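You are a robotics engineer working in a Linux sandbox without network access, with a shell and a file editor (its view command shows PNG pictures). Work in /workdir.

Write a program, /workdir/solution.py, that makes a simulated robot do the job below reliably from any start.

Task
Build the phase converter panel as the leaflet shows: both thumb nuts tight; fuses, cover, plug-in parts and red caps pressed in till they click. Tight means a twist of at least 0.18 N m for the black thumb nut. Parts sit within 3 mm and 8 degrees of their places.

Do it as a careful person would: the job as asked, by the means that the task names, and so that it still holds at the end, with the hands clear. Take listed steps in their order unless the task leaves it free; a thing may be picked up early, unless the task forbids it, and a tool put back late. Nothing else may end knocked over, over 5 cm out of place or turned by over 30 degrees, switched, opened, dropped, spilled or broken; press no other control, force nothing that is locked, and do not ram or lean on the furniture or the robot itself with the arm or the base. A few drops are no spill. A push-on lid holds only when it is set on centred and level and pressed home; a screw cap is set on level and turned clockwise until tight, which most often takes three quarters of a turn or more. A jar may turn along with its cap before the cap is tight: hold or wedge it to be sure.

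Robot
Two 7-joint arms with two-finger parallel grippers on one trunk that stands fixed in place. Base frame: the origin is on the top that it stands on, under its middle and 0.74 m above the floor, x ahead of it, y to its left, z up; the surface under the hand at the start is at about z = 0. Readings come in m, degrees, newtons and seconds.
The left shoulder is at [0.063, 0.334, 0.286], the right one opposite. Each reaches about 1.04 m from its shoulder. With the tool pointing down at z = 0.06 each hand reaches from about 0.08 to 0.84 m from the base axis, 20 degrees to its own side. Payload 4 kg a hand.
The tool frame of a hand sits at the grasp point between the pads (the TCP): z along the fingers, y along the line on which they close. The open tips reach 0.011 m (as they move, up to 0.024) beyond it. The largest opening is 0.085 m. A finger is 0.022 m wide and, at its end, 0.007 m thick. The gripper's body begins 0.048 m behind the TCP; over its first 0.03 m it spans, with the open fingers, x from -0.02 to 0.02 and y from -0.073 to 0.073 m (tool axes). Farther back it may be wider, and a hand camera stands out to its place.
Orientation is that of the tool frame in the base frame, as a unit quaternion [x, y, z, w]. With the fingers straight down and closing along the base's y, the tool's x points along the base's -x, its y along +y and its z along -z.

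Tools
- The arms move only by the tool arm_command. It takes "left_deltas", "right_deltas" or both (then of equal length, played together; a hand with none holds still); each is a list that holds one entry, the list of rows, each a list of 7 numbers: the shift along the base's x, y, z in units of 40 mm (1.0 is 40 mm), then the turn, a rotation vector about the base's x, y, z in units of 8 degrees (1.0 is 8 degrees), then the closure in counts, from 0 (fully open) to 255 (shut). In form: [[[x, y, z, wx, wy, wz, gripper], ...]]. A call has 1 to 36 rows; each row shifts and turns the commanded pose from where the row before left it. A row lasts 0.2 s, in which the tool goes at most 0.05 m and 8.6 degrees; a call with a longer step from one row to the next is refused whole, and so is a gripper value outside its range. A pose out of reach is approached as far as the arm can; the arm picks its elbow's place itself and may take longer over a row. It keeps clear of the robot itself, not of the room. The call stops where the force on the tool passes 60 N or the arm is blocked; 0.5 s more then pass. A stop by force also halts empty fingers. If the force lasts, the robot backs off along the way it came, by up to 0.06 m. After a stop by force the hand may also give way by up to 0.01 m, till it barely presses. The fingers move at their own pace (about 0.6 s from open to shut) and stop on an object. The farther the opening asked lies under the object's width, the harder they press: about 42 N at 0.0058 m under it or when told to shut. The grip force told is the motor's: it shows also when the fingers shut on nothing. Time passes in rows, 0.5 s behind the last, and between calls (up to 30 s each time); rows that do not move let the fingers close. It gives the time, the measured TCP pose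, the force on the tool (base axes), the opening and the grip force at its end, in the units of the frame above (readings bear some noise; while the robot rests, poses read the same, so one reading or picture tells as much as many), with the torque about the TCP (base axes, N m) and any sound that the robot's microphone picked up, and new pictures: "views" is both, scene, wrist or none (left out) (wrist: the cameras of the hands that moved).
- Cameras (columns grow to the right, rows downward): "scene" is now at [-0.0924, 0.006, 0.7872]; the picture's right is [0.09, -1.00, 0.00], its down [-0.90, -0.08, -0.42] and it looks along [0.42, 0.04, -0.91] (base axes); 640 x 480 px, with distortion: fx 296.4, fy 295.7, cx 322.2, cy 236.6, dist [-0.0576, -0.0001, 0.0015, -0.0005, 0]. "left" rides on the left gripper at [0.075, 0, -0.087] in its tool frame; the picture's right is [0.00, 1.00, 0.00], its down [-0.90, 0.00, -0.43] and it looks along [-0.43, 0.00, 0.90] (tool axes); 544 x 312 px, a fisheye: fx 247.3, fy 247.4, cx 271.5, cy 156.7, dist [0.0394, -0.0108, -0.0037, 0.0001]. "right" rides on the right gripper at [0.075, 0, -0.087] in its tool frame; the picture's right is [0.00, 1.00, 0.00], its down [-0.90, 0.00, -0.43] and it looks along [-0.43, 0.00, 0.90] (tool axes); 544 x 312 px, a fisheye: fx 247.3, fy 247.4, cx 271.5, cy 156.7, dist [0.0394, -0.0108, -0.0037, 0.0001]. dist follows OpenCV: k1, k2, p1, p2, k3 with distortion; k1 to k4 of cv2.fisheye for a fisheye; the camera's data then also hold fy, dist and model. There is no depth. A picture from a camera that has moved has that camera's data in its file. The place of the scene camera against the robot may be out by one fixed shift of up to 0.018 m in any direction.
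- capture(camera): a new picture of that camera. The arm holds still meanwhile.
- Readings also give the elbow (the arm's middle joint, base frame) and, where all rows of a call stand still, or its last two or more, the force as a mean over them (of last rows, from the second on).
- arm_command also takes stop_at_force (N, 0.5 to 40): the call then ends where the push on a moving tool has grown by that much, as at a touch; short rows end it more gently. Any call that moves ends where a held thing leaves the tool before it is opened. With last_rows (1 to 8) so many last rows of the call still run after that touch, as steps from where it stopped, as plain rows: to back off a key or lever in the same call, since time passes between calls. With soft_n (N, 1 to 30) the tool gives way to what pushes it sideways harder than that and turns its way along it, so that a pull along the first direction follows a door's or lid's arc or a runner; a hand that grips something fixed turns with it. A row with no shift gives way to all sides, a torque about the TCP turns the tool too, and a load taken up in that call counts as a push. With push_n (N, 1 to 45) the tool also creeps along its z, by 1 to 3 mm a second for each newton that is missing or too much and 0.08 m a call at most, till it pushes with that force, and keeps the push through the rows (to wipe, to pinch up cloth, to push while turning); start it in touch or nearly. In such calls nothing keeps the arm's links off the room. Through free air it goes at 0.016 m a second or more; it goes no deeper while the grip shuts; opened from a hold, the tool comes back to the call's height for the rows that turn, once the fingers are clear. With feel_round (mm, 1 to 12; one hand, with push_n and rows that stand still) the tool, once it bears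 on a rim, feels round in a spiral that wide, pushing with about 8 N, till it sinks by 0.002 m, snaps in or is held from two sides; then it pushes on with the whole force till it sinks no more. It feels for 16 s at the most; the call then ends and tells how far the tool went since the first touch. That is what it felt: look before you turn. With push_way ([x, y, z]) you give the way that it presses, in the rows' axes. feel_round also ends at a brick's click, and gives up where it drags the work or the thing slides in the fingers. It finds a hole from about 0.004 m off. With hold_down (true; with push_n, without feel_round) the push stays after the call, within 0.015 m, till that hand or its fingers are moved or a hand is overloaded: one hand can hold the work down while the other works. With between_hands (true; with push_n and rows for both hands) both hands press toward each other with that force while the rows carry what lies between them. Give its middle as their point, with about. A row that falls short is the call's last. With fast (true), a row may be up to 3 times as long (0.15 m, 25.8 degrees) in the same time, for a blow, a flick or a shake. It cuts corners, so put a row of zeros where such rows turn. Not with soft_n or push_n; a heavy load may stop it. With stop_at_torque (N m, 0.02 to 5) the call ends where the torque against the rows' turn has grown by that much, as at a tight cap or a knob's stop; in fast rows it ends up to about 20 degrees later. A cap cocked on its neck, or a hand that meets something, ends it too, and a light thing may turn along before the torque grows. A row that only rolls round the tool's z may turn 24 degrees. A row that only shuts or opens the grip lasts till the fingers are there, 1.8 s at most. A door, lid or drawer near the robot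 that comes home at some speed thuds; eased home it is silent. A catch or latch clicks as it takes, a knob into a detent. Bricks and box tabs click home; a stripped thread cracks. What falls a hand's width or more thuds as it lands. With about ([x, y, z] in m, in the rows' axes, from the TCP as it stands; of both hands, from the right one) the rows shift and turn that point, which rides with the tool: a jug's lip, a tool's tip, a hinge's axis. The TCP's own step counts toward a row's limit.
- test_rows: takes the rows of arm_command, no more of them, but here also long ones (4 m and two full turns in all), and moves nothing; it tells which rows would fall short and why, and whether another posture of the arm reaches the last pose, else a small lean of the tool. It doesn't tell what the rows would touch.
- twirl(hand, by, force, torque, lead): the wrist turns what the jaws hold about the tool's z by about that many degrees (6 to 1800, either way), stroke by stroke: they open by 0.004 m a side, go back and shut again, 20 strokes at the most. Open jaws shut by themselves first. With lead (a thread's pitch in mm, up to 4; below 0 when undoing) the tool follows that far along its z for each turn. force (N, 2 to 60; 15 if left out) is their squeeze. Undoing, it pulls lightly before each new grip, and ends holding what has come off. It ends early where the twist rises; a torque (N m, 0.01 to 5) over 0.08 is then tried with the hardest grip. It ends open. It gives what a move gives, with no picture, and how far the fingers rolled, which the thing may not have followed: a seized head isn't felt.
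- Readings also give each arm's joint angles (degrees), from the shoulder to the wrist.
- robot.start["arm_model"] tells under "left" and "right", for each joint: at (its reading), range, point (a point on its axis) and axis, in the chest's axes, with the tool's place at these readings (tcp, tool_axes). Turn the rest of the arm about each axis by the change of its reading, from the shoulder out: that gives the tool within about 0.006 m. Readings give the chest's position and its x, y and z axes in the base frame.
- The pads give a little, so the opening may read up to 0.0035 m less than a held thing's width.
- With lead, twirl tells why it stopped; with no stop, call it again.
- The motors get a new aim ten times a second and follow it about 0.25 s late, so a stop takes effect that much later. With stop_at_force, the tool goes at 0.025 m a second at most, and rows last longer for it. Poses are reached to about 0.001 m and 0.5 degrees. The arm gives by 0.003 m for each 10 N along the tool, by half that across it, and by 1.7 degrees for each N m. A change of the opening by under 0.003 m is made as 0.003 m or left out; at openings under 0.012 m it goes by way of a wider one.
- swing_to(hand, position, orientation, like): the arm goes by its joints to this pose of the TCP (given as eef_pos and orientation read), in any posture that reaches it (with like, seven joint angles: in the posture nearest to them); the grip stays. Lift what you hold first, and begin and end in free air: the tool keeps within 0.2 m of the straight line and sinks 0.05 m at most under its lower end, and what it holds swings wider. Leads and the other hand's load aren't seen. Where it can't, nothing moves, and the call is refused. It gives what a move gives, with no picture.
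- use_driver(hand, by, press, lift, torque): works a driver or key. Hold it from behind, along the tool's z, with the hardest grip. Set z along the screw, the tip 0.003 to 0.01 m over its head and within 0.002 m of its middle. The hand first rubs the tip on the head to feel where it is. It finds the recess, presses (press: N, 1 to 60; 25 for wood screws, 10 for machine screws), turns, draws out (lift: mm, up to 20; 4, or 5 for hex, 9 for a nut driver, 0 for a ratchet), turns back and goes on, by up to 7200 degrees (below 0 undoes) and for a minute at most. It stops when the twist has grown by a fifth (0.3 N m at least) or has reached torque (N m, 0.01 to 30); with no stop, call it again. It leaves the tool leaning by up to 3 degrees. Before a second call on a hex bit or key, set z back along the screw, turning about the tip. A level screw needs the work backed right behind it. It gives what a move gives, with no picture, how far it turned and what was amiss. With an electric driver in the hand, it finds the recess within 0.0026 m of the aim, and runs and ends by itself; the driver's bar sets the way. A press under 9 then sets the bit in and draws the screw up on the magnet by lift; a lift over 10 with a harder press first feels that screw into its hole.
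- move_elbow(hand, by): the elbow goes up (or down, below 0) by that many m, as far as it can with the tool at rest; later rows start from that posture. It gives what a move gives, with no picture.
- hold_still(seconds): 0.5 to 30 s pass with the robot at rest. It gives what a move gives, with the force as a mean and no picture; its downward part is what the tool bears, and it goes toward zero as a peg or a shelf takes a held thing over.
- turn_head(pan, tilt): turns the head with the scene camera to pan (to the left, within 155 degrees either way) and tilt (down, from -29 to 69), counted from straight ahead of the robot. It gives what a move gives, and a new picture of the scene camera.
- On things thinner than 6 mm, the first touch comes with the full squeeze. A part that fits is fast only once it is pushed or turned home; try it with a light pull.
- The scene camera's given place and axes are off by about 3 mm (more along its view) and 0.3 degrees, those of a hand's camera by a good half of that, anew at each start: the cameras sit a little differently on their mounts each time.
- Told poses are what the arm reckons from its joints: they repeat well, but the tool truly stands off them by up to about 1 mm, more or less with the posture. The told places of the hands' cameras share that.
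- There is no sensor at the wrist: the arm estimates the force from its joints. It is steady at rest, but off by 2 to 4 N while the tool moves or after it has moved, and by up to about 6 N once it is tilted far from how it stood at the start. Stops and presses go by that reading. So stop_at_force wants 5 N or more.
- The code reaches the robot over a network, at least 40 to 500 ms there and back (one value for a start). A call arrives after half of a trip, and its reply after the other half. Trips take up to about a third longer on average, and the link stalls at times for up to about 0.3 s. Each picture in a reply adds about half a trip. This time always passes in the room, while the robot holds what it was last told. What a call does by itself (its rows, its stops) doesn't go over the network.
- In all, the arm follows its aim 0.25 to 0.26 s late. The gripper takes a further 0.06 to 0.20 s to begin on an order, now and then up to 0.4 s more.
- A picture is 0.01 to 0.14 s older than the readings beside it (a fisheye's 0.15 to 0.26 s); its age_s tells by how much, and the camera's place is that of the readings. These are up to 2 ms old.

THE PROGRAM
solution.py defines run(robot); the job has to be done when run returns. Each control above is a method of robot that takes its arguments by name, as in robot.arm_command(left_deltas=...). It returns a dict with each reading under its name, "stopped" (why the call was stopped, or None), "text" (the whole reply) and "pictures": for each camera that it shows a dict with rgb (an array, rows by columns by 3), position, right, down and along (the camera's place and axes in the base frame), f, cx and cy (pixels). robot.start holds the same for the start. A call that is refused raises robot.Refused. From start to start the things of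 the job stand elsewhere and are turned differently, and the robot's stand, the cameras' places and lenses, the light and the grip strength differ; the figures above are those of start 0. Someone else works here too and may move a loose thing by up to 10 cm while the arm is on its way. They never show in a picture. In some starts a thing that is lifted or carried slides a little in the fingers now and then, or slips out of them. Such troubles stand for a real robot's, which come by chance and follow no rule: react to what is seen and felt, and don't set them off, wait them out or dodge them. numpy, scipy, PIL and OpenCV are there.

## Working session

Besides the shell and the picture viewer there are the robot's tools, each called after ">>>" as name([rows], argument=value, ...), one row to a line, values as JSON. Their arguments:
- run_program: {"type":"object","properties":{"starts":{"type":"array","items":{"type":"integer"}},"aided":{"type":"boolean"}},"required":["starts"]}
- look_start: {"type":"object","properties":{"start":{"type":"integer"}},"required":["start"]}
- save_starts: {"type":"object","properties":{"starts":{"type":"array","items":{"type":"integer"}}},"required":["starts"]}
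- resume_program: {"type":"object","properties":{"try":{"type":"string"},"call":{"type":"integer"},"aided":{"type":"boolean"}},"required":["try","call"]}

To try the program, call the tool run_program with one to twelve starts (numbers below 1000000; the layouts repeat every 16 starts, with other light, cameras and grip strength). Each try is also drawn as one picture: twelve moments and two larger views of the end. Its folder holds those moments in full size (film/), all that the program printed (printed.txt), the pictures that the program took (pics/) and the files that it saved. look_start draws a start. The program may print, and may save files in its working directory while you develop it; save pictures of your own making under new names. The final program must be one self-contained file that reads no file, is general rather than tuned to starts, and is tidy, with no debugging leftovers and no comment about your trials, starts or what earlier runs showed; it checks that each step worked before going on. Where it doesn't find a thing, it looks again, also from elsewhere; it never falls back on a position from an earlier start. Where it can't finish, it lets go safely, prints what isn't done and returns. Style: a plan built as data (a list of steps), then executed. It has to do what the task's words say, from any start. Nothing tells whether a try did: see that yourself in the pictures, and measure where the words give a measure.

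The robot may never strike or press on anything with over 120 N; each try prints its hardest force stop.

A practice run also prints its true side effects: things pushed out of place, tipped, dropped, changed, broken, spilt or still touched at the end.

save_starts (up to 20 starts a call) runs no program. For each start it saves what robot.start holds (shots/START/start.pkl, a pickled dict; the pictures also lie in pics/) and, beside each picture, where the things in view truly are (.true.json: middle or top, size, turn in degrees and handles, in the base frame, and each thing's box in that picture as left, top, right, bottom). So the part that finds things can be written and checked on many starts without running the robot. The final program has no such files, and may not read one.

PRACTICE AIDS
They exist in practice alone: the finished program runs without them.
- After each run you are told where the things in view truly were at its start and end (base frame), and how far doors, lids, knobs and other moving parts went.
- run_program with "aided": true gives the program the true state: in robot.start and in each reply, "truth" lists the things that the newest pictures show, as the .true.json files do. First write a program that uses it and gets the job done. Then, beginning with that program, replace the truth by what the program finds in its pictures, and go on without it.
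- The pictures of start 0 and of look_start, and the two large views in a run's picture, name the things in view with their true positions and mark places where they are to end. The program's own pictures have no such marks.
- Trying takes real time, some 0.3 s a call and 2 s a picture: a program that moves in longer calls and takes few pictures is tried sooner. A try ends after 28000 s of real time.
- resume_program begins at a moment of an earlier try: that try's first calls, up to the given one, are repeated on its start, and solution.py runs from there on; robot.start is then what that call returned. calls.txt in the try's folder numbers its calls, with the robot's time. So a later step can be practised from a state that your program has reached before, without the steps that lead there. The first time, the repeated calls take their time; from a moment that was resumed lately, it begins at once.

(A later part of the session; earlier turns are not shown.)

```bash
cd /workdir; cat src/f_kinematics.py src/g_find.py src/h_world.py
```

```text
# ---------------------------------------------------------------------------------------------
# The arms' geometry.  A posture is seven angles: about z, y, z, y, z, y and z from the shoulder out.
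# ---------------------------------------------------------------------------------------------

SIDES = {"left": 1, "right": -1}
OTHER = {"left": "right", "right": "left"}
JOINT_SIGNS = {"left": np.array([-1, 1, 1, 1, 1, 1, 1]), "right": np.array([1, 1, -1, 1, -1, 1, -1])}
JOINT_LOW = np.array([-175, -126, -175, 2, -175, -117, -175])
JOINT_HIGH = np.array([175, 126, 175, 145, 175, 117, 175])
UPPER_ARM, FOREARM, WRIST = 0.4208, 0.3144, 0.3095
LINK = 0.047  # the links' radius
SWIVELS = np.arange(-75, 76, 15)  # of the elbow about the line from shoulder to wrist; 0 is on top


def shoulder(side):
    return np.array([0.06, 0.33 * SIDES[side], 0.2858])


def postures(side, tool):
    """The postures that reach a pose, one for each swivel, and how far each is from its limits."""
    reach = spot(tool) - WRIST * tool[:3, 2] - shoulder(side)
    far, way = length(reach), unit(reach)
    along = np.clip((UPPER_ARM ** 2 - FOREARM ** 2 + far ** 2) / (2 * far), 0, UPPER_ARM - 1e-6)
    top, swivel = unit(Z - way * way[2]), np.radians(SWIVELS)[:, None]
    out = np.cos(swivel) * top + np.sin(swivel) * np.cross(way, top)
    upper = unit(along * way + np.sqrt(UPPER_ARM ** 2 - along ** 2) * out)
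    fore, hinge = unit(reach - UPPER_ARM * upper), np.cross(out, way)
    first = np.arctan2(upper[:, 1], upper[:, 0])
    level = np.column_stack([-np.sin(first), np.cos(first), 0 * first])
    third = np.arctan2(-np.sum(hinge * np.cross(level, upper), axis=1), np.sum(hinge * level, axis=1))
    rest = np.stack([np.cross(hinge, fore), hinge, fore], axis=1) @ tool[:3, :3] * [-1, -1, 1]
    flip = np.where(rest[:, 0, 2] < 0, -1, 1)
    angles = np.degrees(np.column_stack([
        first, np.arccos(upper[:, 2]), third, np.arccos(np.clip(np.sum(upper * fore, axis=1), -1, 1)),
        np.arctan2(flip * rest[:, 1, 2], flip * rest[:, 0, 2]),
        flip * np.arccos(np.clip(rest[:, 2, 2], -1, 1)),
        np.arctan2(flip * rest[:, 2, 1], -flip * rest[:, 2, 0])]))
    leeway = np.minimum(angles - JOINT_LOW, JOINT_HIGH - angles)
    leeway[:, 3] = np.minimum(angles[:, 3] - 14, 2 * (JOINT_HIGH[3] - angles[:, 3]))
    return angles, np.minimum(leeway.min(axis=1), np.abs(angles[:, 5]) - 6)


def arm_at(side, posture):
    """The tool's pose in a posture, and (x, y, z, radius) balls along upper arm, forearm and wrist."""
    upper = Rotation.from_euler("ZYZ", posture[:3], degrees=True).as_matrix()
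    fore = upper @ turn(y=posture[3])[:3, :3]
    tool = np.eye(4)
    tool[:3, :3] = fore @ Rotation.from_euler("ZYZ", posture[4:], degrees=True).as_matrix() * [-1, -1, 1]
    elbow = shoulder(side) + UPPER_ARM * upper[:, 2]
    wrist = elbow + FOREARM * fore[:, 2]
    tool[:3, 3] = wrist + WRIST * tool[:3, 2]
    return tool, [balls(shoulder(side), elbow, LINK, 14), balls(elbow, wrist, LINK, 11),
                  balls(wrist, spot(tool) - 0.17 * tool[:3, 2], LINK, 6)]


def balls(start, end, radius, count):
    return np.column_stack([np.linspace(start, end, count), np.full(count, radius)])


def hand_balls(tool):
    """Balls that enclose a hand."""
    local = np.array([(0, 0, -150, 60), (50, 25, -150, 50), (50, -25, -150, 50), (-15, 0, -100, 55),
                      (70, 0, -97, 38), (0, 42, -50, 42), (0, -42, -50, 42), (0, 40, -8, 28),
                      (0, -40, -8, 28), (0, 0, -5, 32)]) * MM
    return np.column_stack([carry(tool, local[:, :3]), local[:, 3]])


def column_balls(side):
    return balls(shoulder(side) * [1, 1, 0], shoulder(side), LINK, 16)


def whole_arm(side, posture):
    tool, links = arm_at(side, posture)
    axle = 0.022 * turn(z=posture[0])[:3, 1]
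    housings = [balls(joint - axle, joint + axle, LINK, 2) for joint in (shoulder(side), links[1][0, :3])]
    return np.concatenate([*links, *housings, hand_balls(tool), column_balls(side)])


TRUNK_BALLS = np.concatenate([
    balls([0, 0, 0], [0, 0, 0.02], 0.052, 2), balls([-0.04, 0, 0.075], [0.042, 0, 0.075], 0.04, 5),
    balls([-0.04, 0, 0.105], [0.042, 0, 0.105], 0.04, 5), balls([-0.01, 0, 0.1], [-0.13, 0, 0.8], 0.038, 24),
    balls([-0.13, 0.04, 0.82], [-0.13, -0.04, 0.82], 0.09, 2)])


# ---------------------------------------------------------------------------------------------
# Finding things in a picture
# ---------------------------------------------------------------------------------------------

COMPASS = RING[::2, :2]
YAWS = np.arange(0, 360, 7.5)


def top_view(picture, image, frame, half_x, half_y, step):
    """An image laid onto the plane z = 0 of a frame (rows along its x), and the points of the plane."""
    grid = np.mgrid[-half_x:half_x + step / 2:step, -half_y:half_y + step / 2:step]
    points = carry(frame, np.dstack([*grid, 0 * grid[0]]))
    pixels = picture.project(points)
    return sample(image.astype(np.float32), pixels) * picture.shows(pixels), points


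def find_wall(picture, colours, in_view):
    """The frame of the wall's foot: its x points into the wall, which is where wood meets the bench."""
    flat = (colours.chroma < 0.3) & (np.abs(colours.level + 0.2) < 0.4)
    votes = (cv2.medianBlur(colours.tint("wood").astype(np.uint8), 9) - 0.15 * flat) * in_view
    votes, points = top_view(picture, votes, shift(0.4), 0.7, 0.9, 0.008)
    places, best = np.arange(0.3, 1.3, 0.004), (-np.inf, 0, 0)
    for heading in np.arange(-80, 80, 0.5):
        ahead = points.reshape(-1, 3) @ turn(z=heading)[:3, 0]
        sums = np.histogram(ahead, np.append(places, 5), weights=votes.ravel())[0]
        beyond = np.cumsum(sums[::-1])[::-1]
        best = max(best, (beyond.max(), heading, places[beyond.argmax()]))
    return turn(z=best[1]) @ shift(best[2])


def find_leaflet(picture, colours, in_view, wall):
    """The leaflet leans toward the wall; it is found by its bright lower edge."""
    step, frame = 0.004, wall @ shift(-0.2)
    paper = np.clip(colours.level, 0, 0.25) * (colours.chroma < 0.15) * in_view
    paper, points = top_view(picture, paper, frame, 0.16, 0.9, step)
    half = round(0.215 / step)
    edge = np.zeros((17, 2 * half + 17), np.float32)
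    edge[:8], edge[9:] = -1, -1
    edge[9:, 8:-8] = 1
    edge[9:11] *= 3
    edge[6:8] *= 3
    answer = cv2.filter2D(paper, -1, edge, borderType=cv2.BORDER_CONSTANT)
    foot = points[np.unravel_index(answer.argmax(), answer.shape)]
    foot = shift(*foot) @ turn(z=bearing(wall[:3, 0]) - 90)
    fits = [fit_pose([picture], LEAFLET, foot @ shift(0, y) @ turn(x=LEAFLET_SLOPE), (15, 15, 0, 0, 0, 3), foot,
                     reaches=(8, 4, 2)) for y in (-0.02, 0, 0.02)]
    return max(fits, key=lambda fit: fit.score)


def chassis_guesses(picture, colours, in_view, assembly):
    """The poses at which the pattern of the chassis, with what is on it, matches the picture best."""
    step, half = 0.004, 45
    grid = np.mgrid[-half:half + 1, -half:half + 1].reshape(2, -1).T * step
    eye = np.array([0, 0, 3.0])
    _, colour, owner = cast(assembly, eye, unit(np.column_stack([grid, 0 * grid[:, 0]]) - eye))
    shade = np.log(colour.mean(axis=1))
    pattern = np.where(owner >= 0, shade - shade[owner >= 0].mean(), 0).astype(np.float32)
    pattern = pattern.reshape(2 * half + 1, -1)
    seen, points = top_view(picture, np.clip(colours.level, -1.2, 0.2) * in_view,
                            shift(0.3, 0, 0.036), 0.6, 0.85, step)
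    guesses = []
    for yaw in range(0, 360, 6):
        turned = cv2.warpAffine(pattern, cv2.getRotationMatrix2D((half, half), yaw, 1), pattern.shape)
        cover = (np.abs(turned) > 0).astype(np.float32)
        total, square = (cv2.filter2D(image, -1, cover) for image in (seen, seen ** 2))
        spread = np.sqrt(np.maximum(square - total ** 2 / cover.sum(), 0) + 0.02 * cover.sum())
        answer = cv2.filter2D(seen, -1, turned - cover * turned.sum() / cover.sum()) / spread
        where = points[np.unravel_index(answer.argmax(), answer.shape)]
        guesses.append((answer.max(), yaw, shift(*where[:2]) @ turn(z=yaw)))
    return [pose for _, _, pose in sorted(guesses, key=lambda guess: -guess[0])[:4]]


class Blob:
    """A patch of one colour, told by how far its shadow on a floor reaches in each direction."""

    def __init__(self, picture, contour, hidden):
        self.picture, self.outline = picture, contour[:, 0].astype(float)
        self.open = hidden[contour[:, 0, 1], contour[:, 0, 0]]
        self.centre = (self.outline.min(axis=0) + self.outline.max(axis=0)) / 2
        self.area = cv2.contourArea(contour) + len(contour) / 2

    def lies_on(self, bench, hidden):
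        """The share of its surroundings, where these are in view, that is bare bench."""
        ring = self.outline + 5 * unit(self.outline - self.centre)
        column, row = np.clip(np.round(ring), 0, self.picture.size - 1).astype(int).T
        return (np.sum(bench[row, column] & ~hidden[row, column]) + 1) / (np.sum(~hidden[row, column]) + 2)

    def size(self, height):
        """Its area in square metres, were it so high above the bench."""
        return self.area * self.picture.scale_at(self.picture.on_level(self.centre, height)) ** 2

    def matches(self, kind, floor):
        """(misfit in metres, pose) for each way that a kind of part could lie here, the best first."""
        eye = spot(self.picture.pose)
        reaches = self.picture.on_level(self.outline, floor)[:, :2] @ COMPASS.T
        reach = reaches.max(axis=0)
        pixel = self.picture.scale_at(self.picture.on_level(self.centre, floor))
        cut = np.any(self.open[:, None] & (reaches > reach - 1.5 * pixel), axis=0)
        if kind.tint == "cream":  # its sides are too like the bench to count on
            cut |= COMPASS @ unit(eye - self.picture.on_level(self.centre, floor))[:2] > 0.15
        weights = np.where(cut, 0.1, 1)
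        solve = np.linalg.pinv(COMPASS * weights[:, None]) * weights
        found = []
        for up in kind.ups:
            yaws = YAWS[:1] if kind.round and abs(up[2]) > 0.5 else YAWS
            mark = carry(kind.resting(up, 0, 0, 0, floor), kind.mark_points)
            turns = Rotation.from_euler("z", yaws[:, None], degrees=True).as_matrix()
            flat = (mark @ turns.transpose(0, 2, 1))[..., :2]
            zoom = (eye[2] - floor) / np.maximum(eye[2] - mark[:, 2:], 0.02)
            places = np.tile(self.picture.on_level(self.centre, mark[:, 2].mean())[:2], (len(yaws), 1))
            for _ in range(3):
                shadow = eye[:2] + (flat + places[:, None] - eye[:2]) * zoom
                gaps = reach - (shadow @ COMPASS.T).max(axis=1)
                places = places + gaps @ solve.T / zoom.mean()
            gaps = gaps - np.clip(gaps @ weights / weights.sum(), -pixel, pixel)[:, None]
            gaps = np.where(cut & (gaps < 0), 0.15 * gaps, gaps)
            misfits = np.sqrt(np.mean(gaps ** 2, axis=1)) / zoom.mean()
            dips = (misfits <= np.roll(misfits, 1)) & (misfits <= np.roll(misfits, -1))
            found += [(misfit, kind.resting(up, *place, yaw, floor))
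                      for misfit, place, yaw in zip(misfits[dips], places[dips], yaws[dips])]
        return sorted(found, key=lambda match: match[0])


def blobs(picture, mask, hidden):
    mask = cv2.morphologyEx(mask.astype(np.uint8), cv2.MORPH_OPEN, np.ones((3, 3)))
    contours = cv2.findContours(mask, cv2.RETR_EXTERNAL, cv2.CHAIN_APPROX_NONE)[0]
    near_hidden = grown(hidden, 2)
    return [Blob(picture, contour, near_hidden) for contour in contours]


# ---------------------------------------------------------------------------------------------
# What is known of the bench
# ---------------------------------------------------------------------------------------------

CELL = 0.005
CELLS = np.dstack([*np.mgrid[-0.3:1.0:CELL, -0.9:0.9:CELL], np.zeros((260, 360))])
UNSEEN, BARE, CLUTTERED = 0, 1, 2
FROM_SHOULDERS = np.array([length((CELLS - shoulder(side))[..., :2]) for side in SIDES])
ROBOT_FEET = np.minimum(FROM_SHOULDERS.min(axis=0), length(CELLS)) < 0.06
WITHIN_REACH = (FROM_SHOULDERS.min(axis=0) < 0.72) & (np.abs(CELLS[..., 1]) < 0.8)
CHASSIS_FIT = 0.48  # the score from which the chassis counts as found
CLEAR_LEAD = 25  # pixels by which one way round has to fit better than another


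def cell_of(points):
    return np.round((points[..., :2] - CELLS[0, 0, :2]) / CELL).astype(int)


class Thing:
    """A loose part as far as it is known."""

    def __init__(self, kind, pose, blur, guesses=()):
        self.kind, self.pose = kind, pose
        self.blur = blur  # how far off its pose may be
        self.guesses = guesses  # the poses that its patch of colour allows
        self.misses = 0  # the close pictures that failed to show it
        self.forget_looks()

    def forget_looks(self):
        self.pictures = []
        self.doubts = [self.pose[:3, 2]] if self.kind.keyed else []  # the ways that its label may face

    @property
    def middle(self):
        return carry(self.pose, self.kind.middle)


class World:
    def __init__(self):
        self.wall = self.leaflet = self.chassis = None
        self.seated = []  # (kind, pose on the chassis)
        self.loose = []
        self.mistakes = []  # (kind, place) of patches that turned out to be something else
        self.ground = np.full(CELLS.shape[:2], UNSEEN)
        self.searched = np.zeros(CELLS.shape[:2], bool)  # where even a tall part would have shown
        self.last_loss = None

    def assembly(self, chassis=None):
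        chassis = self.chassis if chassis is None else chassis
        return [(CHASSIS, chassis)] + [(kind.body, chassis @ seat) for kind, seat in self.seated]

    def bodies(self, without=None):
        return self.assembly() + [(thing.kind.body, thing.pose) for thing in self.loose if thing is not without]

    def all_of(self, kind):
        return [thing for thing in self.loose if thing.kind is kind]

    def on_bench(self, points):
        ahead = points @ self.wall[:3, 0]
        return (ahead > -0.11) & (ahead < length(spot(self.wall)) - 0.01) & (length(points) < 1.05)

    def see_room(self, picture):
        """Finds the wall and the leaflet in a picture from the head."""
        in_view = ~picture.silhouette(balls=picture.balls, grow=3)
        colours = Colours(picture, in_view & (length(picture.ground - [0.25, 0, 0]) < 0.45))
        self.wall = find_wall(picture, colours, in_view)
        self.leaflet = find_leaflet(picture, colours, in_view, self.wall).pose

    def fit_chassis(self, picture, play):
        """Fits the chassis where it was; if it isn't there, wherever its pattern shows."""
        def fitted(pose, play, reaches):
            return fit_pose([picture], CHASSIS, pose, play, None, self.assembly(pose)[1:], reaches)

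        fits = [] if self.chassis is None else [fitted(self.chassis, play, (5, 3, 2))]
        if not fits or fits[0].score < CHASSIS_FIT:
            in_view = ~picture.silhouette(picture.hands, picture.balls, grow=3)
            colours = Colours(picture, in_view & (length(picture.ground - [0.25, 0, 0]) < 0.45))
            fits += [fitted(guess, (8, 8, *play[2:5], 3), (10, 5, 3, 2) if picture.fisheye else (4, 2, 2))
                     for guess in chassis_guesses(picture, colours, in_view, self.assembly(np.eye(4)))]
        best = max(fits, key=lambda fit: fit.evidence)
        return best if best.score >= CHASSIS_FIT and best.weight > 40 else None

    def see(self, picture):
        """Brings the loose parts and the map of the bare bench up to date with a picture."""
        eye = spot(picture.pose)
        slant = length(picture.ground[..., :2] - eye[:2]) / eye[2]
        outside = ~picture.shows(picture.pixels) | (slant > 1.9) | ~self.on_bench(picture.ground)
        outside |= picture.silhouette([(LEAFLET, self.leaflet), *self.assembly()], grow=3)
        hidden = outside | picture.silhouette(picture.hands, picture.balls, grow=2)
        colours = Colours(picture, ~hidden)
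        found, taken, bench = [], np.zeros_like(hidden), colours.tint("bench")
        for tint, kinds in KINDS_BY_TINT.items():
            barred = (hidden if tint in ("cream", "black") else outside) | taken
            patches = blobs(picture, colours.tint(tint) & ~barred, hidden | taken)
            for blob in sorted(patches, key=lambda blob: -blob.area):
                alone = blob.lies_on(bench, hidden | taken) > (0.6 if tint == "black" else 0.25)
                thing = alone and self._named(blob, kinds, colours)
                if thing and not taken[tuple(blob.centre[::-1].astype(int))]:
                    found.append(thing)
                    taken |= picture.silhouette([(thing.kind.body, thing.pose)], grow=2)
        self._track(picture, found, colours, hidden)
        self._map(picture, colours, hidden)

    def _named(self, blob, kinds, colours):
        """The part that a patch of colour is, or None."""
        picture, best = blob.picture, None
        for kind in kinds:
            if not 0.25 < blob.size(kind.mark[0].high) / kind.mark_size < 3.2:
                continue
            pixel = picture.scale_at(picture.on_level(blob.centre, kind.mark[0].high))
            matches = [(misfit, pose, floor > 0 if len(kind.floors) > 1 else kind.up_at(pose) is kind.ups[0])
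                       for floor in kind.floors for misfit, pose in blob.matches(kind, floor)]
            bonus = 0 if kind.keyed else 0.7 * pixel + 0.5 * MM
            misfit, pose, _ = min(matches, key=lambda match: match[0] - bonus * match[2])
            leeway = pixel + (0.05 if kind is NUT else 0.1) * kind.radius
            if misfit < leeway and (not best or misfit / leeway < best[0]):
                guesses = tuple(pose for other, pose, _ in matches if other < misfit + pixel + 2 * MM)
                best = misfit / leeway, Thing(kind, pose, 1.5 * (misfit + pixel) + 2 * MM, guesses)
        thing = best and best[1]
        if thing and thing.kind is RUN_CAPACITOR:
            can = picture.silhouette([(thing.kind.body[:1], thing.pose)]) & ~colours.tint("cream")
            if can.any() and colours.tint("black")[can].mean() > 0.3:
                thing.kind = START_CAPACITOR
        wrong = thing and any(kind is thing.kind and length(place - thing.middle) < 0.02
                              for kind, place in self.mistakes)
        return None if wrong else thing

    def _track(self, picture, found, colours, hidden):
        """Keeps what was known unless the picture shows it better, or shows that it is gone."""
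        for old in list(self.loose):
            same = [new for new in found if new.kind.tint == old.kind.tint
                    and length(new.middle - old.middle) < 0.012 + old.blur + new.blur]
            if same:
                new = min(same, key=lambda new: length(new.middle - old.middle))
                found.remove(new)
                if new.blur < old.blur or length(new.middle - old.middle) > old.blur + 2 * new.blur:
                    old.kind, old.pose, old.blur = new.kind, new.pose, new.blur
                    old.forget_looks()
                old.guesses = new.guesses if new.kind is old.kind else ()
                continue
            due = picture.silhouette([(old.kind.mark, old.pose)])
            nearer = [(other.kind.body, other.pose) for other in self.loose + found
                      if other is not old and other.middle[2] > old.middle[2] - 0.01]
            plain = due & ~hidden & ~picture.silhouette(nearer, grow=1)
            if plain.sum() > max(12, 0.6 * due.sum()) and colours.tint(old.kind.tint)[plain].mean() < 0.15:
                self.lose(old, old.middle)
        self.loose += found

    def _map(self, picture, colours, hidden):
        parts = picture.silhouette([(thing.kind.body, thing.pose) for thing in self.loose], grow=4)
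        odd = cv2.medianBlur((~colours.tint("bench") & ~parts & ~hidden).astype(np.uint8), 3)
        state = np.where(hidden | parts, UNSEEN, BARE + odd).astype(np.uint8)
        seen = picture.read_at(state, CELLS)
        self.ground = np.where(seen == UNSEEN, self.ground, seen)
        self.searched |= picture.read_at(~hidden, CELLS) & picture.read_at(~hidden, CELLS + 0.08 * Z)

    def measure(self, thing, picture):
        """Fits a part to a close picture in each way that it could lie; tells whether it is there."""
        kind = thing.kind
        others = [(body, pose) for body, pose in self.bodies(thing) if length(spot(pose) - thing.middle) < 0.2]

        def fitted(starts, reaches):
            return [fit_pose([picture], kind.body, start, (5, 5, 0.3, 0, 0, 6), shift(*carry(start, kind.middle)),
                             others, reaches) for start in starts]

        fits = fitted([thing.pose, *thing.guesses], (6, 3, 2))
        if max(fit.score for fit in fits) < kind.good_fit:
            fits += fitted([kind.resting(up, *thing.middle[:2], yaw) for up in kind.ups
                            for yaw in (YAWS[:1] if kind.round and abs(up[2]) else YAWS[::3])], (10, 5, 3, 2))
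        best = max(fits, key=lambda fit: fit.evidence)
        if best.score < 0.7 * kind.good_fit or best.weight < 8:
            return False
        if length(carry(best.pose, kind.middle) - thing.middle) > thing.blur + 3 * MM:
            thing.forget_looks()
        thing.pictures = [*thing.pictures[-3:], picture]
        if kind.keyed:
            poses = kind.look_alikes(best.pose)
            misfits = sum(paint_misfits(seen, kind.body, poses, others) for seen in thing.pictures)
            if not thing.doubts:
                misfits -= [2 * CLEAR_LEAD * (length(turn_between(thing.pose, pose)) < 30) for pose in poses]
            likely = [poses[index] for index in np.argsort(misfits) if misfits[index] < misfits.min() + CLEAR_LEAD]
            tops = [pose[:3, 2] for pose in likely]
            thing.doubts = tops if any(angle_between(tops[0], top) > 45 for top in tops) else []
            best = fitted(likely[:1], (3, 2))[0]
        thing.pose, thing.blur, thing.guesses = best.pose, MM, ()
        return True

    def in_hand(self, kind, held, picture):
        """How a part sits in the fingers now; they let it slide and turn only between their pads."""
        frame = picture.tool @ shift(*carry(held, kind.middle))
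        fit = fit_pose([picture], kind.body, picture.tool @ held, (2, 0.3, 2, 0.5, 4, 0.5), frame, self.bodies())
        return inverse(picture.tool) @ fit.pose if fit.score > 0.4 else held

    def shows_seated(self, kind, seat, picture):
        fit = fit_pose([picture], kind.body, self.chassis @ seat, (1, 1, 1, 1, 1, 1), None, self.bodies(), (4, 2))
        return fit.score > 0.2

    def lose(self, thing, place):
        """Notes that a part is no longer where it was, and near which place to search for it."""
        if thing in self.loose:
            self.loose.remove(thing)
        self.last_loss = place
        self.searched &= length(CELLS[..., :2] - place[:2]) > 0.2

    def next_search(self):
        """The most promising place on the bench that has not been searched, or None."""
        taken = self._covered([carry(self.leaflet, LEAFLET_POINTS)]) | ROBOT_FEET
        unknown = self.on_bench(CELLS) & WITHIN_REACH & ~taken & ~self.searched
        density = cv2.GaussianBlur(unknown.astype(np.float32), (0, 0), 0.04 / CELL) * unknown
        if density.max() < 0.08:
            return None
        centre = spot(self.chassis) if self.last_loss is None else self.last_loss
        merit = (density > 0.08) * (0.3 + density) / (0.25 + length(CELLS - centre))
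        return CELLS[np.unravel_index(merit.argmax(), merit.shape)]

    @staticmethod
    def _covered(clouds):
        """The cells that lie under some clouds of points."""
        cells = np.zeros(CELLS.shape[:2], np.uint8)
        for points in clouds:
            cv2.fillConvexPoly(cells, cv2.convexHull(cell_of(points)[:, ::-1].astype(np.int32)), 1)
        return cells > 0

    def clutter(self):
        """Points on top of whatever else lies on the bench; what is wide is taken to be tall too."""
        odd = cv2.morphologyEx((self.ground == CLUTTERED).astype(np.uint8), cv2.MORPH_OPEN, np.ones((2, 2)))
        inside = cv2.distanceTransform(odd, cv2.DIST_L2, 3) * CELL
        heights = np.clip(0.022 + 3 * (inside - 0.035), 0.022, 0.3)
        return CELLS[odd > 0] + heights[odd > 0, None] * Z

    def room(self, thing):
        """For each cell, how far the bench around it is free for a part to be set down."""
        others = [carry(other.pose, other.kind.points) for other in self.loose if other is not thing]
        bare = (self.ground == BARE) | grown(self._covered([carry(thing.pose, thing.kind.points)]), 2)
        bare = cv2.medianBlur((bare & (self.ground != CLUTTERED)).astype(np.uint8), 3) > 0
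        taken = self._covered([carry(self.chassis, CHASSIS_POINTS), carry(self.leaflet, LEAFLET_POINTS), *others])
        free = bare & ~taken & ~ROBOT_FEET & self.on_bench(CELLS - 0.06 * self.wall[:3, 0])
        return cv2.distanceTransform(free.astype(np.uint8), cv2.DIST_L2, 5) * CELL
```

```bash
cd /workdir; cat src/i_space.py src/j_routes.py src/k_rig.py
```

```text
# ---------------------------------------------------------------------------------------------
# Keeping clear
# ---------------------------------------------------------------------------------------------

TRAVEL_HEIGHT = 0.10  # hands and what they hold travel above this
FAR_ENOUGH = 0.04
CORNERS = np.array(list(np.ndindex(2, 2, 2)))


def box_corners(boxes):
    return boxes[:, CORNERS, [0, 1, 2]].reshape(-1, 3)


def box_around(points):
    return np.array([[points.min(axis=0), points.max(axis=0)]])


def lean_of(tool):
    return np.degrees(np.arccos(np.clip(-tool[..., 2, 2], -1, 1)))


@dataclass
class Stance:
    """A place for a hand: the poses that lead there, and the arm's posture at the first of them."""
    side: str
    way: list
    posture: np.ndarray
    cost: float


class Space:
    """What one arm has to keep clear of: the things on the bench, the wall and the rest of the robot."""

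    def __init__(self, world, side, other_arm, without=None, lowest_clutter=0.0):
        clutter = world.clutter()
        clouds = [(carry(world.leaflet, LEAFLET_POINTS), 0.01), (clutter[clutter[:, 2] > lowest_clutter], 0)]
        clouds += [] if world.chassis is None else [(carry(world.chassis, CHASSIS_POINTS), 0)]
        clouds += [(carry(world.chassis @ seat, kind.points), 0) for kind, seat in world.seated]
        clouds += [(carry(thing.pose, thing.kind.points), min(thing.blur, 0.008))
                   for thing in world.loose if thing is not without]
        self.side, self.wall = side, world.wall
        self.points = np.concatenate([points for points, _ in clouds])
        self.pads = np.concatenate([np.full(len(points), pad) for points, pad in clouds])
        self.tree = cKDTree(self.points)
        self.strangers = np.concatenate([TRUNK_BALLS, other_arm])
        self.robot = np.concatenate([self.strangers, column_balls(side)])

    def _wall_gaps(self, points):
        return (spot(self.wall) - points) @ self.wall[:3, 0] - 0.015

    def hand_gap(self, tool, boxes, above=-1.0):
        """How far boxes that ride with a tool stay from everything that is above some height."""
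        corners, back = box_corners(boxes), inverse(tool)
        if carry(tool, corners)[:, 2].min() < 0.3 * MM:
            return -1.0
        local = carry(back, self.points)
        near = np.all((local > corners.min(axis=0) - FAR_ENOUGH) & (local < corners.max(axis=0) + FAR_ENOUGH), axis=1)
        near &= self.points[:, 2] > above
        return min(np.min(box_gaps(boxes, local[near]) - self.pads[near], initial=FAR_ENOUGH),
                   np.min(box_gaps(boxes, carry(back, self.robot[:, :3])) - self.robot[:, 3]) / 2 + MM,
                   self._wall_gaps(carry(tool, corners)).min())

    def arm_gap(self, links):
        def apart(first, second):
            return np.min(length(first[:, None, :3] - second[:, :3]) - first[:, 3:] - second[:, 3])

        upper, lower = links[0], np.concatenate(links[1:])
        both = np.concatenate([upper[2:], lower])
        nearest = np.minimum(self.tree.query(both[:, :3], distance_upper_bound=0.15)[0], self._wall_gaps(both[:, :3]))
        return min(np.min(nearest - both[:, 3]) - 0.02, apart(upper, self.strangers), apart(lower, self.robot))

    def in_sight(self, eye, point, margin):
        """Whether nothing stands between an eye and a point, up to a margin around the point."""
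        line = np.linspace(point + margin * unit(eye - point), eye, 30)
        return (self.tree.query(line, distance_upper_bound=0.01)[0].min() > 0.006
                and np.min(length(line[:, None] - self.robot[:, :3]) - self.robot[:, 3]) > 0.005)

    def stance(self, way, boxes, above=-1.0, roomy=0.012, load=None):
        """The best posture for following some poses, or None if there is no room or no reach."""
        ends = [postures(self.side, tool) for tool in (way[0], way[-1])]
        (first, first_leeway), (last, last_leeway) = ends
        leeway = np.where(np.abs(first - last).max(axis=1) < 70, np.minimum(first_leeway, last_leeway), 0)
        if leeway.max() < 4:
            return None
        gap = min(self.hand_gap(tool, boxes, above) for tool in way)
        if gap <= 0 or (load is not None and self.hand_gap(way[0], load) <= 0):
            return None
        costs = np.abs(SWIVELS) / 20 + 4 * np.clip(1 - leeway / 22, 0, 1) ** 2
        best, posture = np.inf, None
        for index in np.argsort(costs):
            if leeway[index] >= 4 and costs[index] < best:
                room = min(self.arm_gap(arm_at(self.side, angles[index])[1]) for angles, _ in ends)
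                cost = costs[index] + 5 * max(0, 1 - room / FAR_ENOUGH) ** 2
                if room > 0.003 and cost < best:
                    best, posture = cost, first[index]
        return None if posture is None else Stance(self.side, way, posture, best + 7 * max(0, 1 - gap / roomy) ** 2)

    def _margin(self, posture, boxes):
        """The room around an arm in a posture; the height of its hand counts as room too."""
        tool, links = arm_at(self.side, posture)
        height = carry(tool, box_corners(boxes))[:, 2].min() - TRAVEL_HEIGHT + 0.03
        return np.array([self.hand_gap(tool, boxes), self.arm_gap(links), height])

    def path(self, start, end, boxes):
        """Postures by way of which an arm can swing from one to another, or None."""
        ends = np.array([self._margin(posture, boxes) for posture in (start, end)]) - 0.004

        def clear(first, second):
            count = int(np.max(np.abs(second - first) * [1, 1, 1, 1, 0.6, 0.6, 0.3]) / 2.5) + 1
            for posture in np.linspace(first, second, count + 1)[np.random.RandomState(0).permutation(count + 1)]:
                away = np.abs(posture - [start, end]).max(axis=1, keepdims=True)
                if np.any(self._margin(posture, boxes) < np.minimum((ends + away * MM / 2).min(axis=0), 0.02)):
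                    return False
            return True

        def moved(posture, offset):
            angles, leeway = postures(self.side, shift(*offset) @ arm_at(self.side, posture)[0])
            index = np.argmin(np.abs(angles - posture).max(axis=1) + 1e3 * (leeway < 0))
            return angles[index] if leeway[index] >= 0 else posture

        if clear(start, end):
            return [end]
        rises = 0.04, 0.08, 0.14, 0.22
        outs = [start] + [out for out in (moved(start, rise * Z) for rise in rises) if clear(start, out)]
        ins = [end] + [way for way in (moved(end, rise * Z) for rise in rises) if clear(way, end)]
        for first, second in sorted(np.ndindex(len(outs), len(ins)), key=sum)[1:]:
            if clear(outs[first], ins[second]):
                return [outs[first], ins[second], end]
        chance = np.random.RandomState(1)
        for _ in range(150):
            out, way = outs[chance.randint(len(outs))], ins[chance.randint(len(ins))]
            via = out + (way - out) * chance.uniform(0, 1, 7) + chance.normal(0, 15, 7)
            via = np.clip(via, JOINT_LOW + 12, JOINT_HIGH - 5)
            if self._margin(via, boxes).min() > 0.02 and clear(out, via) and clear(via, way):
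                return [out, via, way, end]
        return None


def hops(side, start, end):
    """The postures at which to break a swing so that the tool goes nearly straight between them."""
    line = np.array([spot(arm_at(side, posture)[0]) for posture in np.linspace(start, end, 9)])
    bow = length(line - np.linspace(line[0], line[-1], 9)).max()
    sag = min(line[0, 2], line[-1, 2]) - line[:, 2].min()
    if bow < 0.11 and sag < 0.025 and np.abs(end - start).max() < 160:
        return [end] if np.abs(end - start).max() > 0.3 else []
    return hops(side, start, (start + end) / 2) + hops(side, (start + end) / 2, end)


# ---------------------------------------------------------------------------------------------
# Planning how a part gets to its seat: in one move, or set down and taken anew on the way
# ---------------------------------------------------------------------------------------------

MOVE_COST = 10
USUAL_COST = 0.8  # what a stance is expected to cost before it has been worked out
MOST_MOVES = 4


@dataclass
class Move:
    """A part is taken with one hold and brought to a place."""
    hold: Hold
    take: Stance
    held: np.ndarray  # the part's pose in the tool's frame
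    place: np.ndarray
    seats: bool


def way_down(tool, width, part, gate=TRAVEL_HEIGHT):
    """The poses from above the travel height down to a tool that holds the points of a part."""
    lifted = shift(z=0.025) @ tool
    lowest = min(part[:, 2].min() + 0.025, carry(lifted, box_corners(hand_boxes(width, width)))[:, 2].min())
    back = max(0.02, (gate - lowest) / -tool[2, 2])
    return [lifted @ shift(z=-back), lifted @ shift(z=-back / 2), lifted, tool]


def stance_at(space, kind, place, tool, width, seats):
    """The stance in which a hand takes a part from a place or leaves it there."""
    boxes, part = hand_boxes(width, width + SPARE), carry(place, kind.points)
    if not seats:
        return space.stance(way_down(tool, width, part), boxes, load=box_around(carry(inverse(tool), part)))
    tips = tool[2, 3] - tip_reach(width)
    gate = max(0.13, part[:, 2].min() + 0.045)
    return space.stance(way_down(tool, width, part, gate), boxes, above=tips + 0.015, roomy=0.008)


def staging_places(world, thing, ups):
    """Poses in which a part could be set down on the bare bench, and what each costs."""
    kind, room, spots = thing.kind, world.room(thing), []
    awkward = np.maximum(0, np.abs(FROM_SHOULDERS - 0.46) - 0.14)
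    for unhandy in (awkward.max(axis=0), *awkward):
        merit = np.minimum(room, 0.06 + kind.radius) - 0.6 * unhandy - 0.03 * length(CELLS - spot(world.chassis))
        for _ in range(3):
            for place in spots:
                merit[length(CELLS - place) < 0.08] = -1
            spots.append(CELLS[np.unravel_index(merit.argmax(), merit.shape)])
    places, costs = [], []
    for (x, y, _), up in ((place, up) for place in spots for up in ups):
        for yaw in [0] if kind.round and abs(up[2]) else range(0, 360, 30):
            pose = kind.resting(up, x, y, yaw)
            cells = np.clip(cell_of(carry(pose, kind.points[::7])), 0, np.array(room.shape) - 1)
            free = room[cells[:, 0], cells[:, 1]].min()
            if free > 0.012:
                places.append(pose)
                costs.append(2 * max(0, 1 - free / 0.05) + 3 * (kind.round and up is not kind.ups[0]))
    return places, costs


class Router:
    """Searches the ways of holding a part and the places where it can rest for the cheapest route.

    A stance is worked out only once a route that looks best leads through it.
    """

    def __init__(self, spaces, thing, staging, seat, surcharge):
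        self.spaces, self.kind, self.seat = spaces, thing.kind, seat
        self.places = np.array([thing.pose, *staging[0], *([] if seat is None else [seat])])
        self.surcharge, self.stances = surcharge, {}
        holds = self.kind.holds
        self.tools = (self.places[:, None, None] @ np.array(self.kind.turns)[None, None]
                      @ np.array([hold.pose for hold in holds])[None, :, None])
        lean, tilt = lean_of(self.tools), np.abs(self.tools[..., 2, 1])
        cost = lean / 25 + np.array([hold.rank / 2 for hold in holds])[:, None]
        cost[1:len(staging[0]) + 1] += np.array(staging[1])[:, None, None] / 2
        cost[0] += 10 * tilt[0]
        tilt[0] -= 0.3
        cost[(lean > MOST_LEAN + 0.5) | (tilt > 0.05)] = np.inf
        if seat is not None:
            cost[-1, [not hold.seats for hold in holds]] = np.inf
        wrists = self.tools[..., :3, 3] - WRIST * self.tools[..., :3, 2]
        reach = np.stack([length(wrists - shoulder(side)) for side in SIDES], axis=1)
        self.base = np.where((reach > 0.235) & (reach < 0.725), cost[:, None], np.inf)  # place, side, hold, turn
        for side, hold, spin in np.argwhere(np.isfinite(self.base[0])):
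            self.base[0, side, hold, spin] += surcharge(list(SIDES)[side], self.tools[0, hold, spin], True)
        self.cost = self.base + USUAL_COST

    def _work_out(self, key):
        place, side, hold, spin = key
        side, tool = list(SIDES)[side], self.tools[place, hold, spin]
        seats = self.seat is not None and place == len(self.places) - 1
        stance = stance_at(self.spaces[side], self.kind, self.places[place], tool, self.kind.holds[hold].width, seats)
        self.stances[key] = stance
        self.cost[key] = self.base[key] + stance.cost + self.surcharge(side, tool, False) if stance else np.inf

    def _cheapest(self):
        """The keys of the stances, taking and leaving in turn, along the route that looks best."""
        cost = self.cost.min(axis=3).reshape(len(self.places), -1)
        ends = np.arange(1, len(self.places)) if self.seat is None else np.array([len(self.places) - 1])
        at, trail, best = np.where(np.arange(len(self.places)) == 0, 0, np.inf), [], (np.inf, 0, 0)
        for moves in range(1, MOST_MOVES + 1):
            if best[0] < moves * MOVE_COST:
                break
            taking = at[:, None] + cost
            leaving = taking.min(axis=0) + cost + MOVE_COST
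            trail.append((taking.argmin(axis=0), leaving.argmin(axis=1)))
            at = leaving.min(axis=1)
            best = min(best, (at[ends].min(), moves, ends[at[ends].argmin()]))
            at[[0, *ends]] = np.inf
        keys, (_, moves, place) = [], best
        for source, grasps in reversed(trail[:moves]):
            grasp = np.unravel_index(grasps[place], self.cost.shape[1:3])
            for stop in place, source[grasps[place]]:
                keys.insert(0, (stop, *grasp, self.cost[(stop, *grasp)].argmin()))
            place = keys[0][0]
        return keys

    def first_move(self):
        """The first move of the best route, or None if there is no route."""
        for _ in range(1500):
            keys = self._cheapest()
            unknown = [key for key in keys if key not in self.stances]
            if not keys:
                return None
            if not unknown:
                (_, _, hold, spin), (place, _, _, last_spin) = keys[:2]
                held = inverse(self.tools[0, hold, spin]) @ self.places[0]
                goal = self.tools[place, hold, last_spin] @ held
                return Move(self.kind.holds[hold], self.stances[keys[0]], held, goal,
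                            self.seat is not None and len(keys) == 2)
            for key in unknown:
                self._work_out(key)
        return None


def viewpoints(point, distance):
    """Tools above the travel height whose cameras look at a point from all around."""
    corners = box_corners(hand_boxes(FULL_OPENING, FULL_OPENING))
    for heading in range(0, 360, 30):
        for lean in (0, 20, 33, -22, -50):
            tool = hand_down(heading, lean)
            along = (tool @ CAMERA_MOUNT)[:3, 2]
            tool = shift(*(point - spot(tool @ CAMERA_MOUNT) - distance * along)) @ tool
            too_low = max(0, TRAVEL_HEIGHT - carry(tool, corners)[:, 2].min())
            yield shift(*along * too_low / along[2]) @ tool


# ---------------------------------------------------------------------------------------------
# The robot
# ---------------------------------------------------------------------------------------------

ROW_SHIFT, ROW_TURN, MOST_ROWS = 0.04, 8.0, 36
SHUT = 255.0


@dataclass
class Load:
    thing: Thing
    width: float
    held: np.ndarray  # the part's pose in the tool's frame


class Slip(Setback):
    """A part has left the fingers."""

    def __init__(self, thing, place):
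        super().__init__(f"the {thing.kind.name} slipped out of the fingers")
        self.thing, self.place = thing, place


class Rig:
    """The robot's calls, its latest readings and its hands."""

    def __init__(self, robot):
        self.robot, self.readings = robot, dict(robot.start)
        self.hands = {side: Hand(self, side) for side in SIDES}

    def call(self, name, **arguments):
        try:
            reply = getattr(self.robot, name)(**arguments)
        except self.robot.Refused as refusal:
            raise Setback(f"the robot refused a call: {refusal}") from refusal
        self.readings.update(reply)
        return reply

    def balls(self):
        """Balls that take in the robot as it stands."""
        arms = np.concatenate([whole_arm(hand.side, hand.posture) for hand in self.hands.values()])
        return np.concatenate([TRUNK_BALLS, arms + [0, 0, 0, 0.012]])

    def look_from_head(self, pan, tilt):
        reply = self.call("turn_head", pan=pan, tilt=tilt)
        return Picture(reply["pictures"]["scene"], balls=self.balls())


class Hand:
    def __init__(self, rig, side):
        self.rig, self.side = rig, side
        self.aim, self.closure = self.pose, 0.0  # what it was last told
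        self.mount = np.eye(4)  # where its camera truly is, from where it is said to be
        self.load = None
        self.gate = None  # while it is down among the things: the pose from which it went down
        self.clicks = 0

    def _reading(self, name):
        return np.array(self.rig.readings[f"{self.side}_{name}"], float)

    @property
    def pose(self):
        pose = shift(*self._reading("eef_pos"))
        pose[:3, :3] = Rotation.from_quat(self._reading("orientation")).as_matrix()
        return pose

    @property
    def posture(self):
        return self._reading("joint angles") * JOINT_SIGNS[self.side]

    @property
    def width(self):
        return float(self._reading("width"))

    @property
    def force(self):
        return self._reading("wrist_force")

    def boxes(self):
        """The room that the hand takes with what it holds."""
        boxes = hand_boxes(self.width, self.width)
        if self.load:
            boxes = np.concatenate([boxes, box_around(carry(self.load.held, self.load.thing.kind.points))])
        return boxes

    def _call(self, name, **arguments):
        reply = self.rig.call(name, **arguments)
        self.clicks += any(sound in str(reply.get("heard")) for sound in ("snap", "click"))
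        if reply["stopped"]:
            self.aim = self.pose
        if self.load and ("left the tool" in str(reply["stopped"]) or self.width < self.load.width - 7 * MM):
            load, self.load = self.load, None
            raise Slip(load.thing, spot(self.pose))
        return reply

    def _rows(self, poses, step=ROW_SHIFT):
        rows = []
        for start, end in zip([self.aim, *poses], poses):
            offset, spin = spot(end) - spot(start), turn_between(start, end)
            count = int(max(length(offset) / step, length(spin) / ROW_TURN)) + 1
            rows += [[*(offset / count / ROW_SHIFT).tolist(), *(spin / count / ROW_TURN).tolist(), self.closure]] * count
        return rows

    def _play(self, rows, name="arm_command", **options):
        return self._call(name, **{f"{self.side}_deltas": [rows]}, **options)

    def _still(self, count=1):
        return [[0.0] * 6 + [self.closure]] * count

    def reaches(self, poses):
        """Whether the arm can follow some poses from where it is."""
        return "fall short" not in self._play(self._rows(poses), "test_rows")["text"]

    def move(self, *poses, **options):
        """Goes through some poses in straight lines; gives why it stopped on the way, or None."""
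        rows = self._rows(poses) + self._still()
        self.aim = poses[-1]
        for first in range(0, len(rows), MOST_ROWS):
            stopped = self._play(rows[first:first + MOST_ROWS], **options)["stopped"]
            if stopped:
                return stopped
        return None

    def check_arrival(self, pose):
        if length(spot(self.pose) - spot(pose)) > 3 * MM or length(turn_between(self.pose, pose)) > 2:
            self.aim = self.pose
            raise Setback(f"the {self.side} hand did not get where it was sent")

    def swing(self, tool, posture):
        like = (posture * JOINT_SIGNS[self.side]).tolist()
        quaternion = Rotation.from_matrix(tool[:3, :3]).as_quat().tolist()
        if not self._call("swing_to", hand=self.side, position=spot(tool).tolist(), orientation=quaternion,
                          like=like)["stopped"]:
            self.aim = tool

    def rise(self):
        """Goes back up the way that it came down."""
        if self.gate is not None:
            lift = np.clip(self.gate[2, 3] - self.aim[2, 3], 0, 0.025)
            self.move(shift(z=lift) @ self.aim, self.gate)
            self.gate = None

    def open_to(self, width):
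        closure = float(np.clip(SHUT * (1 - width / FULL_OPENING), 0, SHUT))
        if closure != self.closure:
            self.closure = closure
            self._play(self._still())

    def let_go(self):
        """Opens the fingers a little around the load, and gives the load."""
        load, self.load = self.load, None
        self.move(self.pose)
        self.open_to(load.width + SPARE)
        return load

    def feel_in(self, force):
        """Feels round for the opening under the load, and pushes it in."""
        self._play(self._still(2), push_n=force, feel_round=4)
        self.aim = self.pose

    def twirl(self, torque):
        """Turns a nut on for a while; tells whether it has come tight."""
        self.load = None
        stopped = self._call("twirl", hand=self.side, by=1800, force=25, torque=torque, lead=1.0)["stopped"]
        self.aim, self.closure = self.pose, SHUT * (1 - self.width / FULL_OPENING)
        return "torque asked" in str(stopped)

    def look(self):
        """A picture from the hand's camera, taken at rest."""
        picture = Picture(self._play(self._still(), views="wrist")["pictures"][self.side], balls=self.rig.balls())
        tool = picture.told @ inverse(CAMERA_MOUNT)
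        tool[:3, 3] = spot(self.pose)
        picture.tool, picture.told = tool, tool @ CAMERA_MOUNT
        picture.pose, picture.hands = picture.told @ self.mount, [(hand_shadow(self.width), tool)]
        return picture
```

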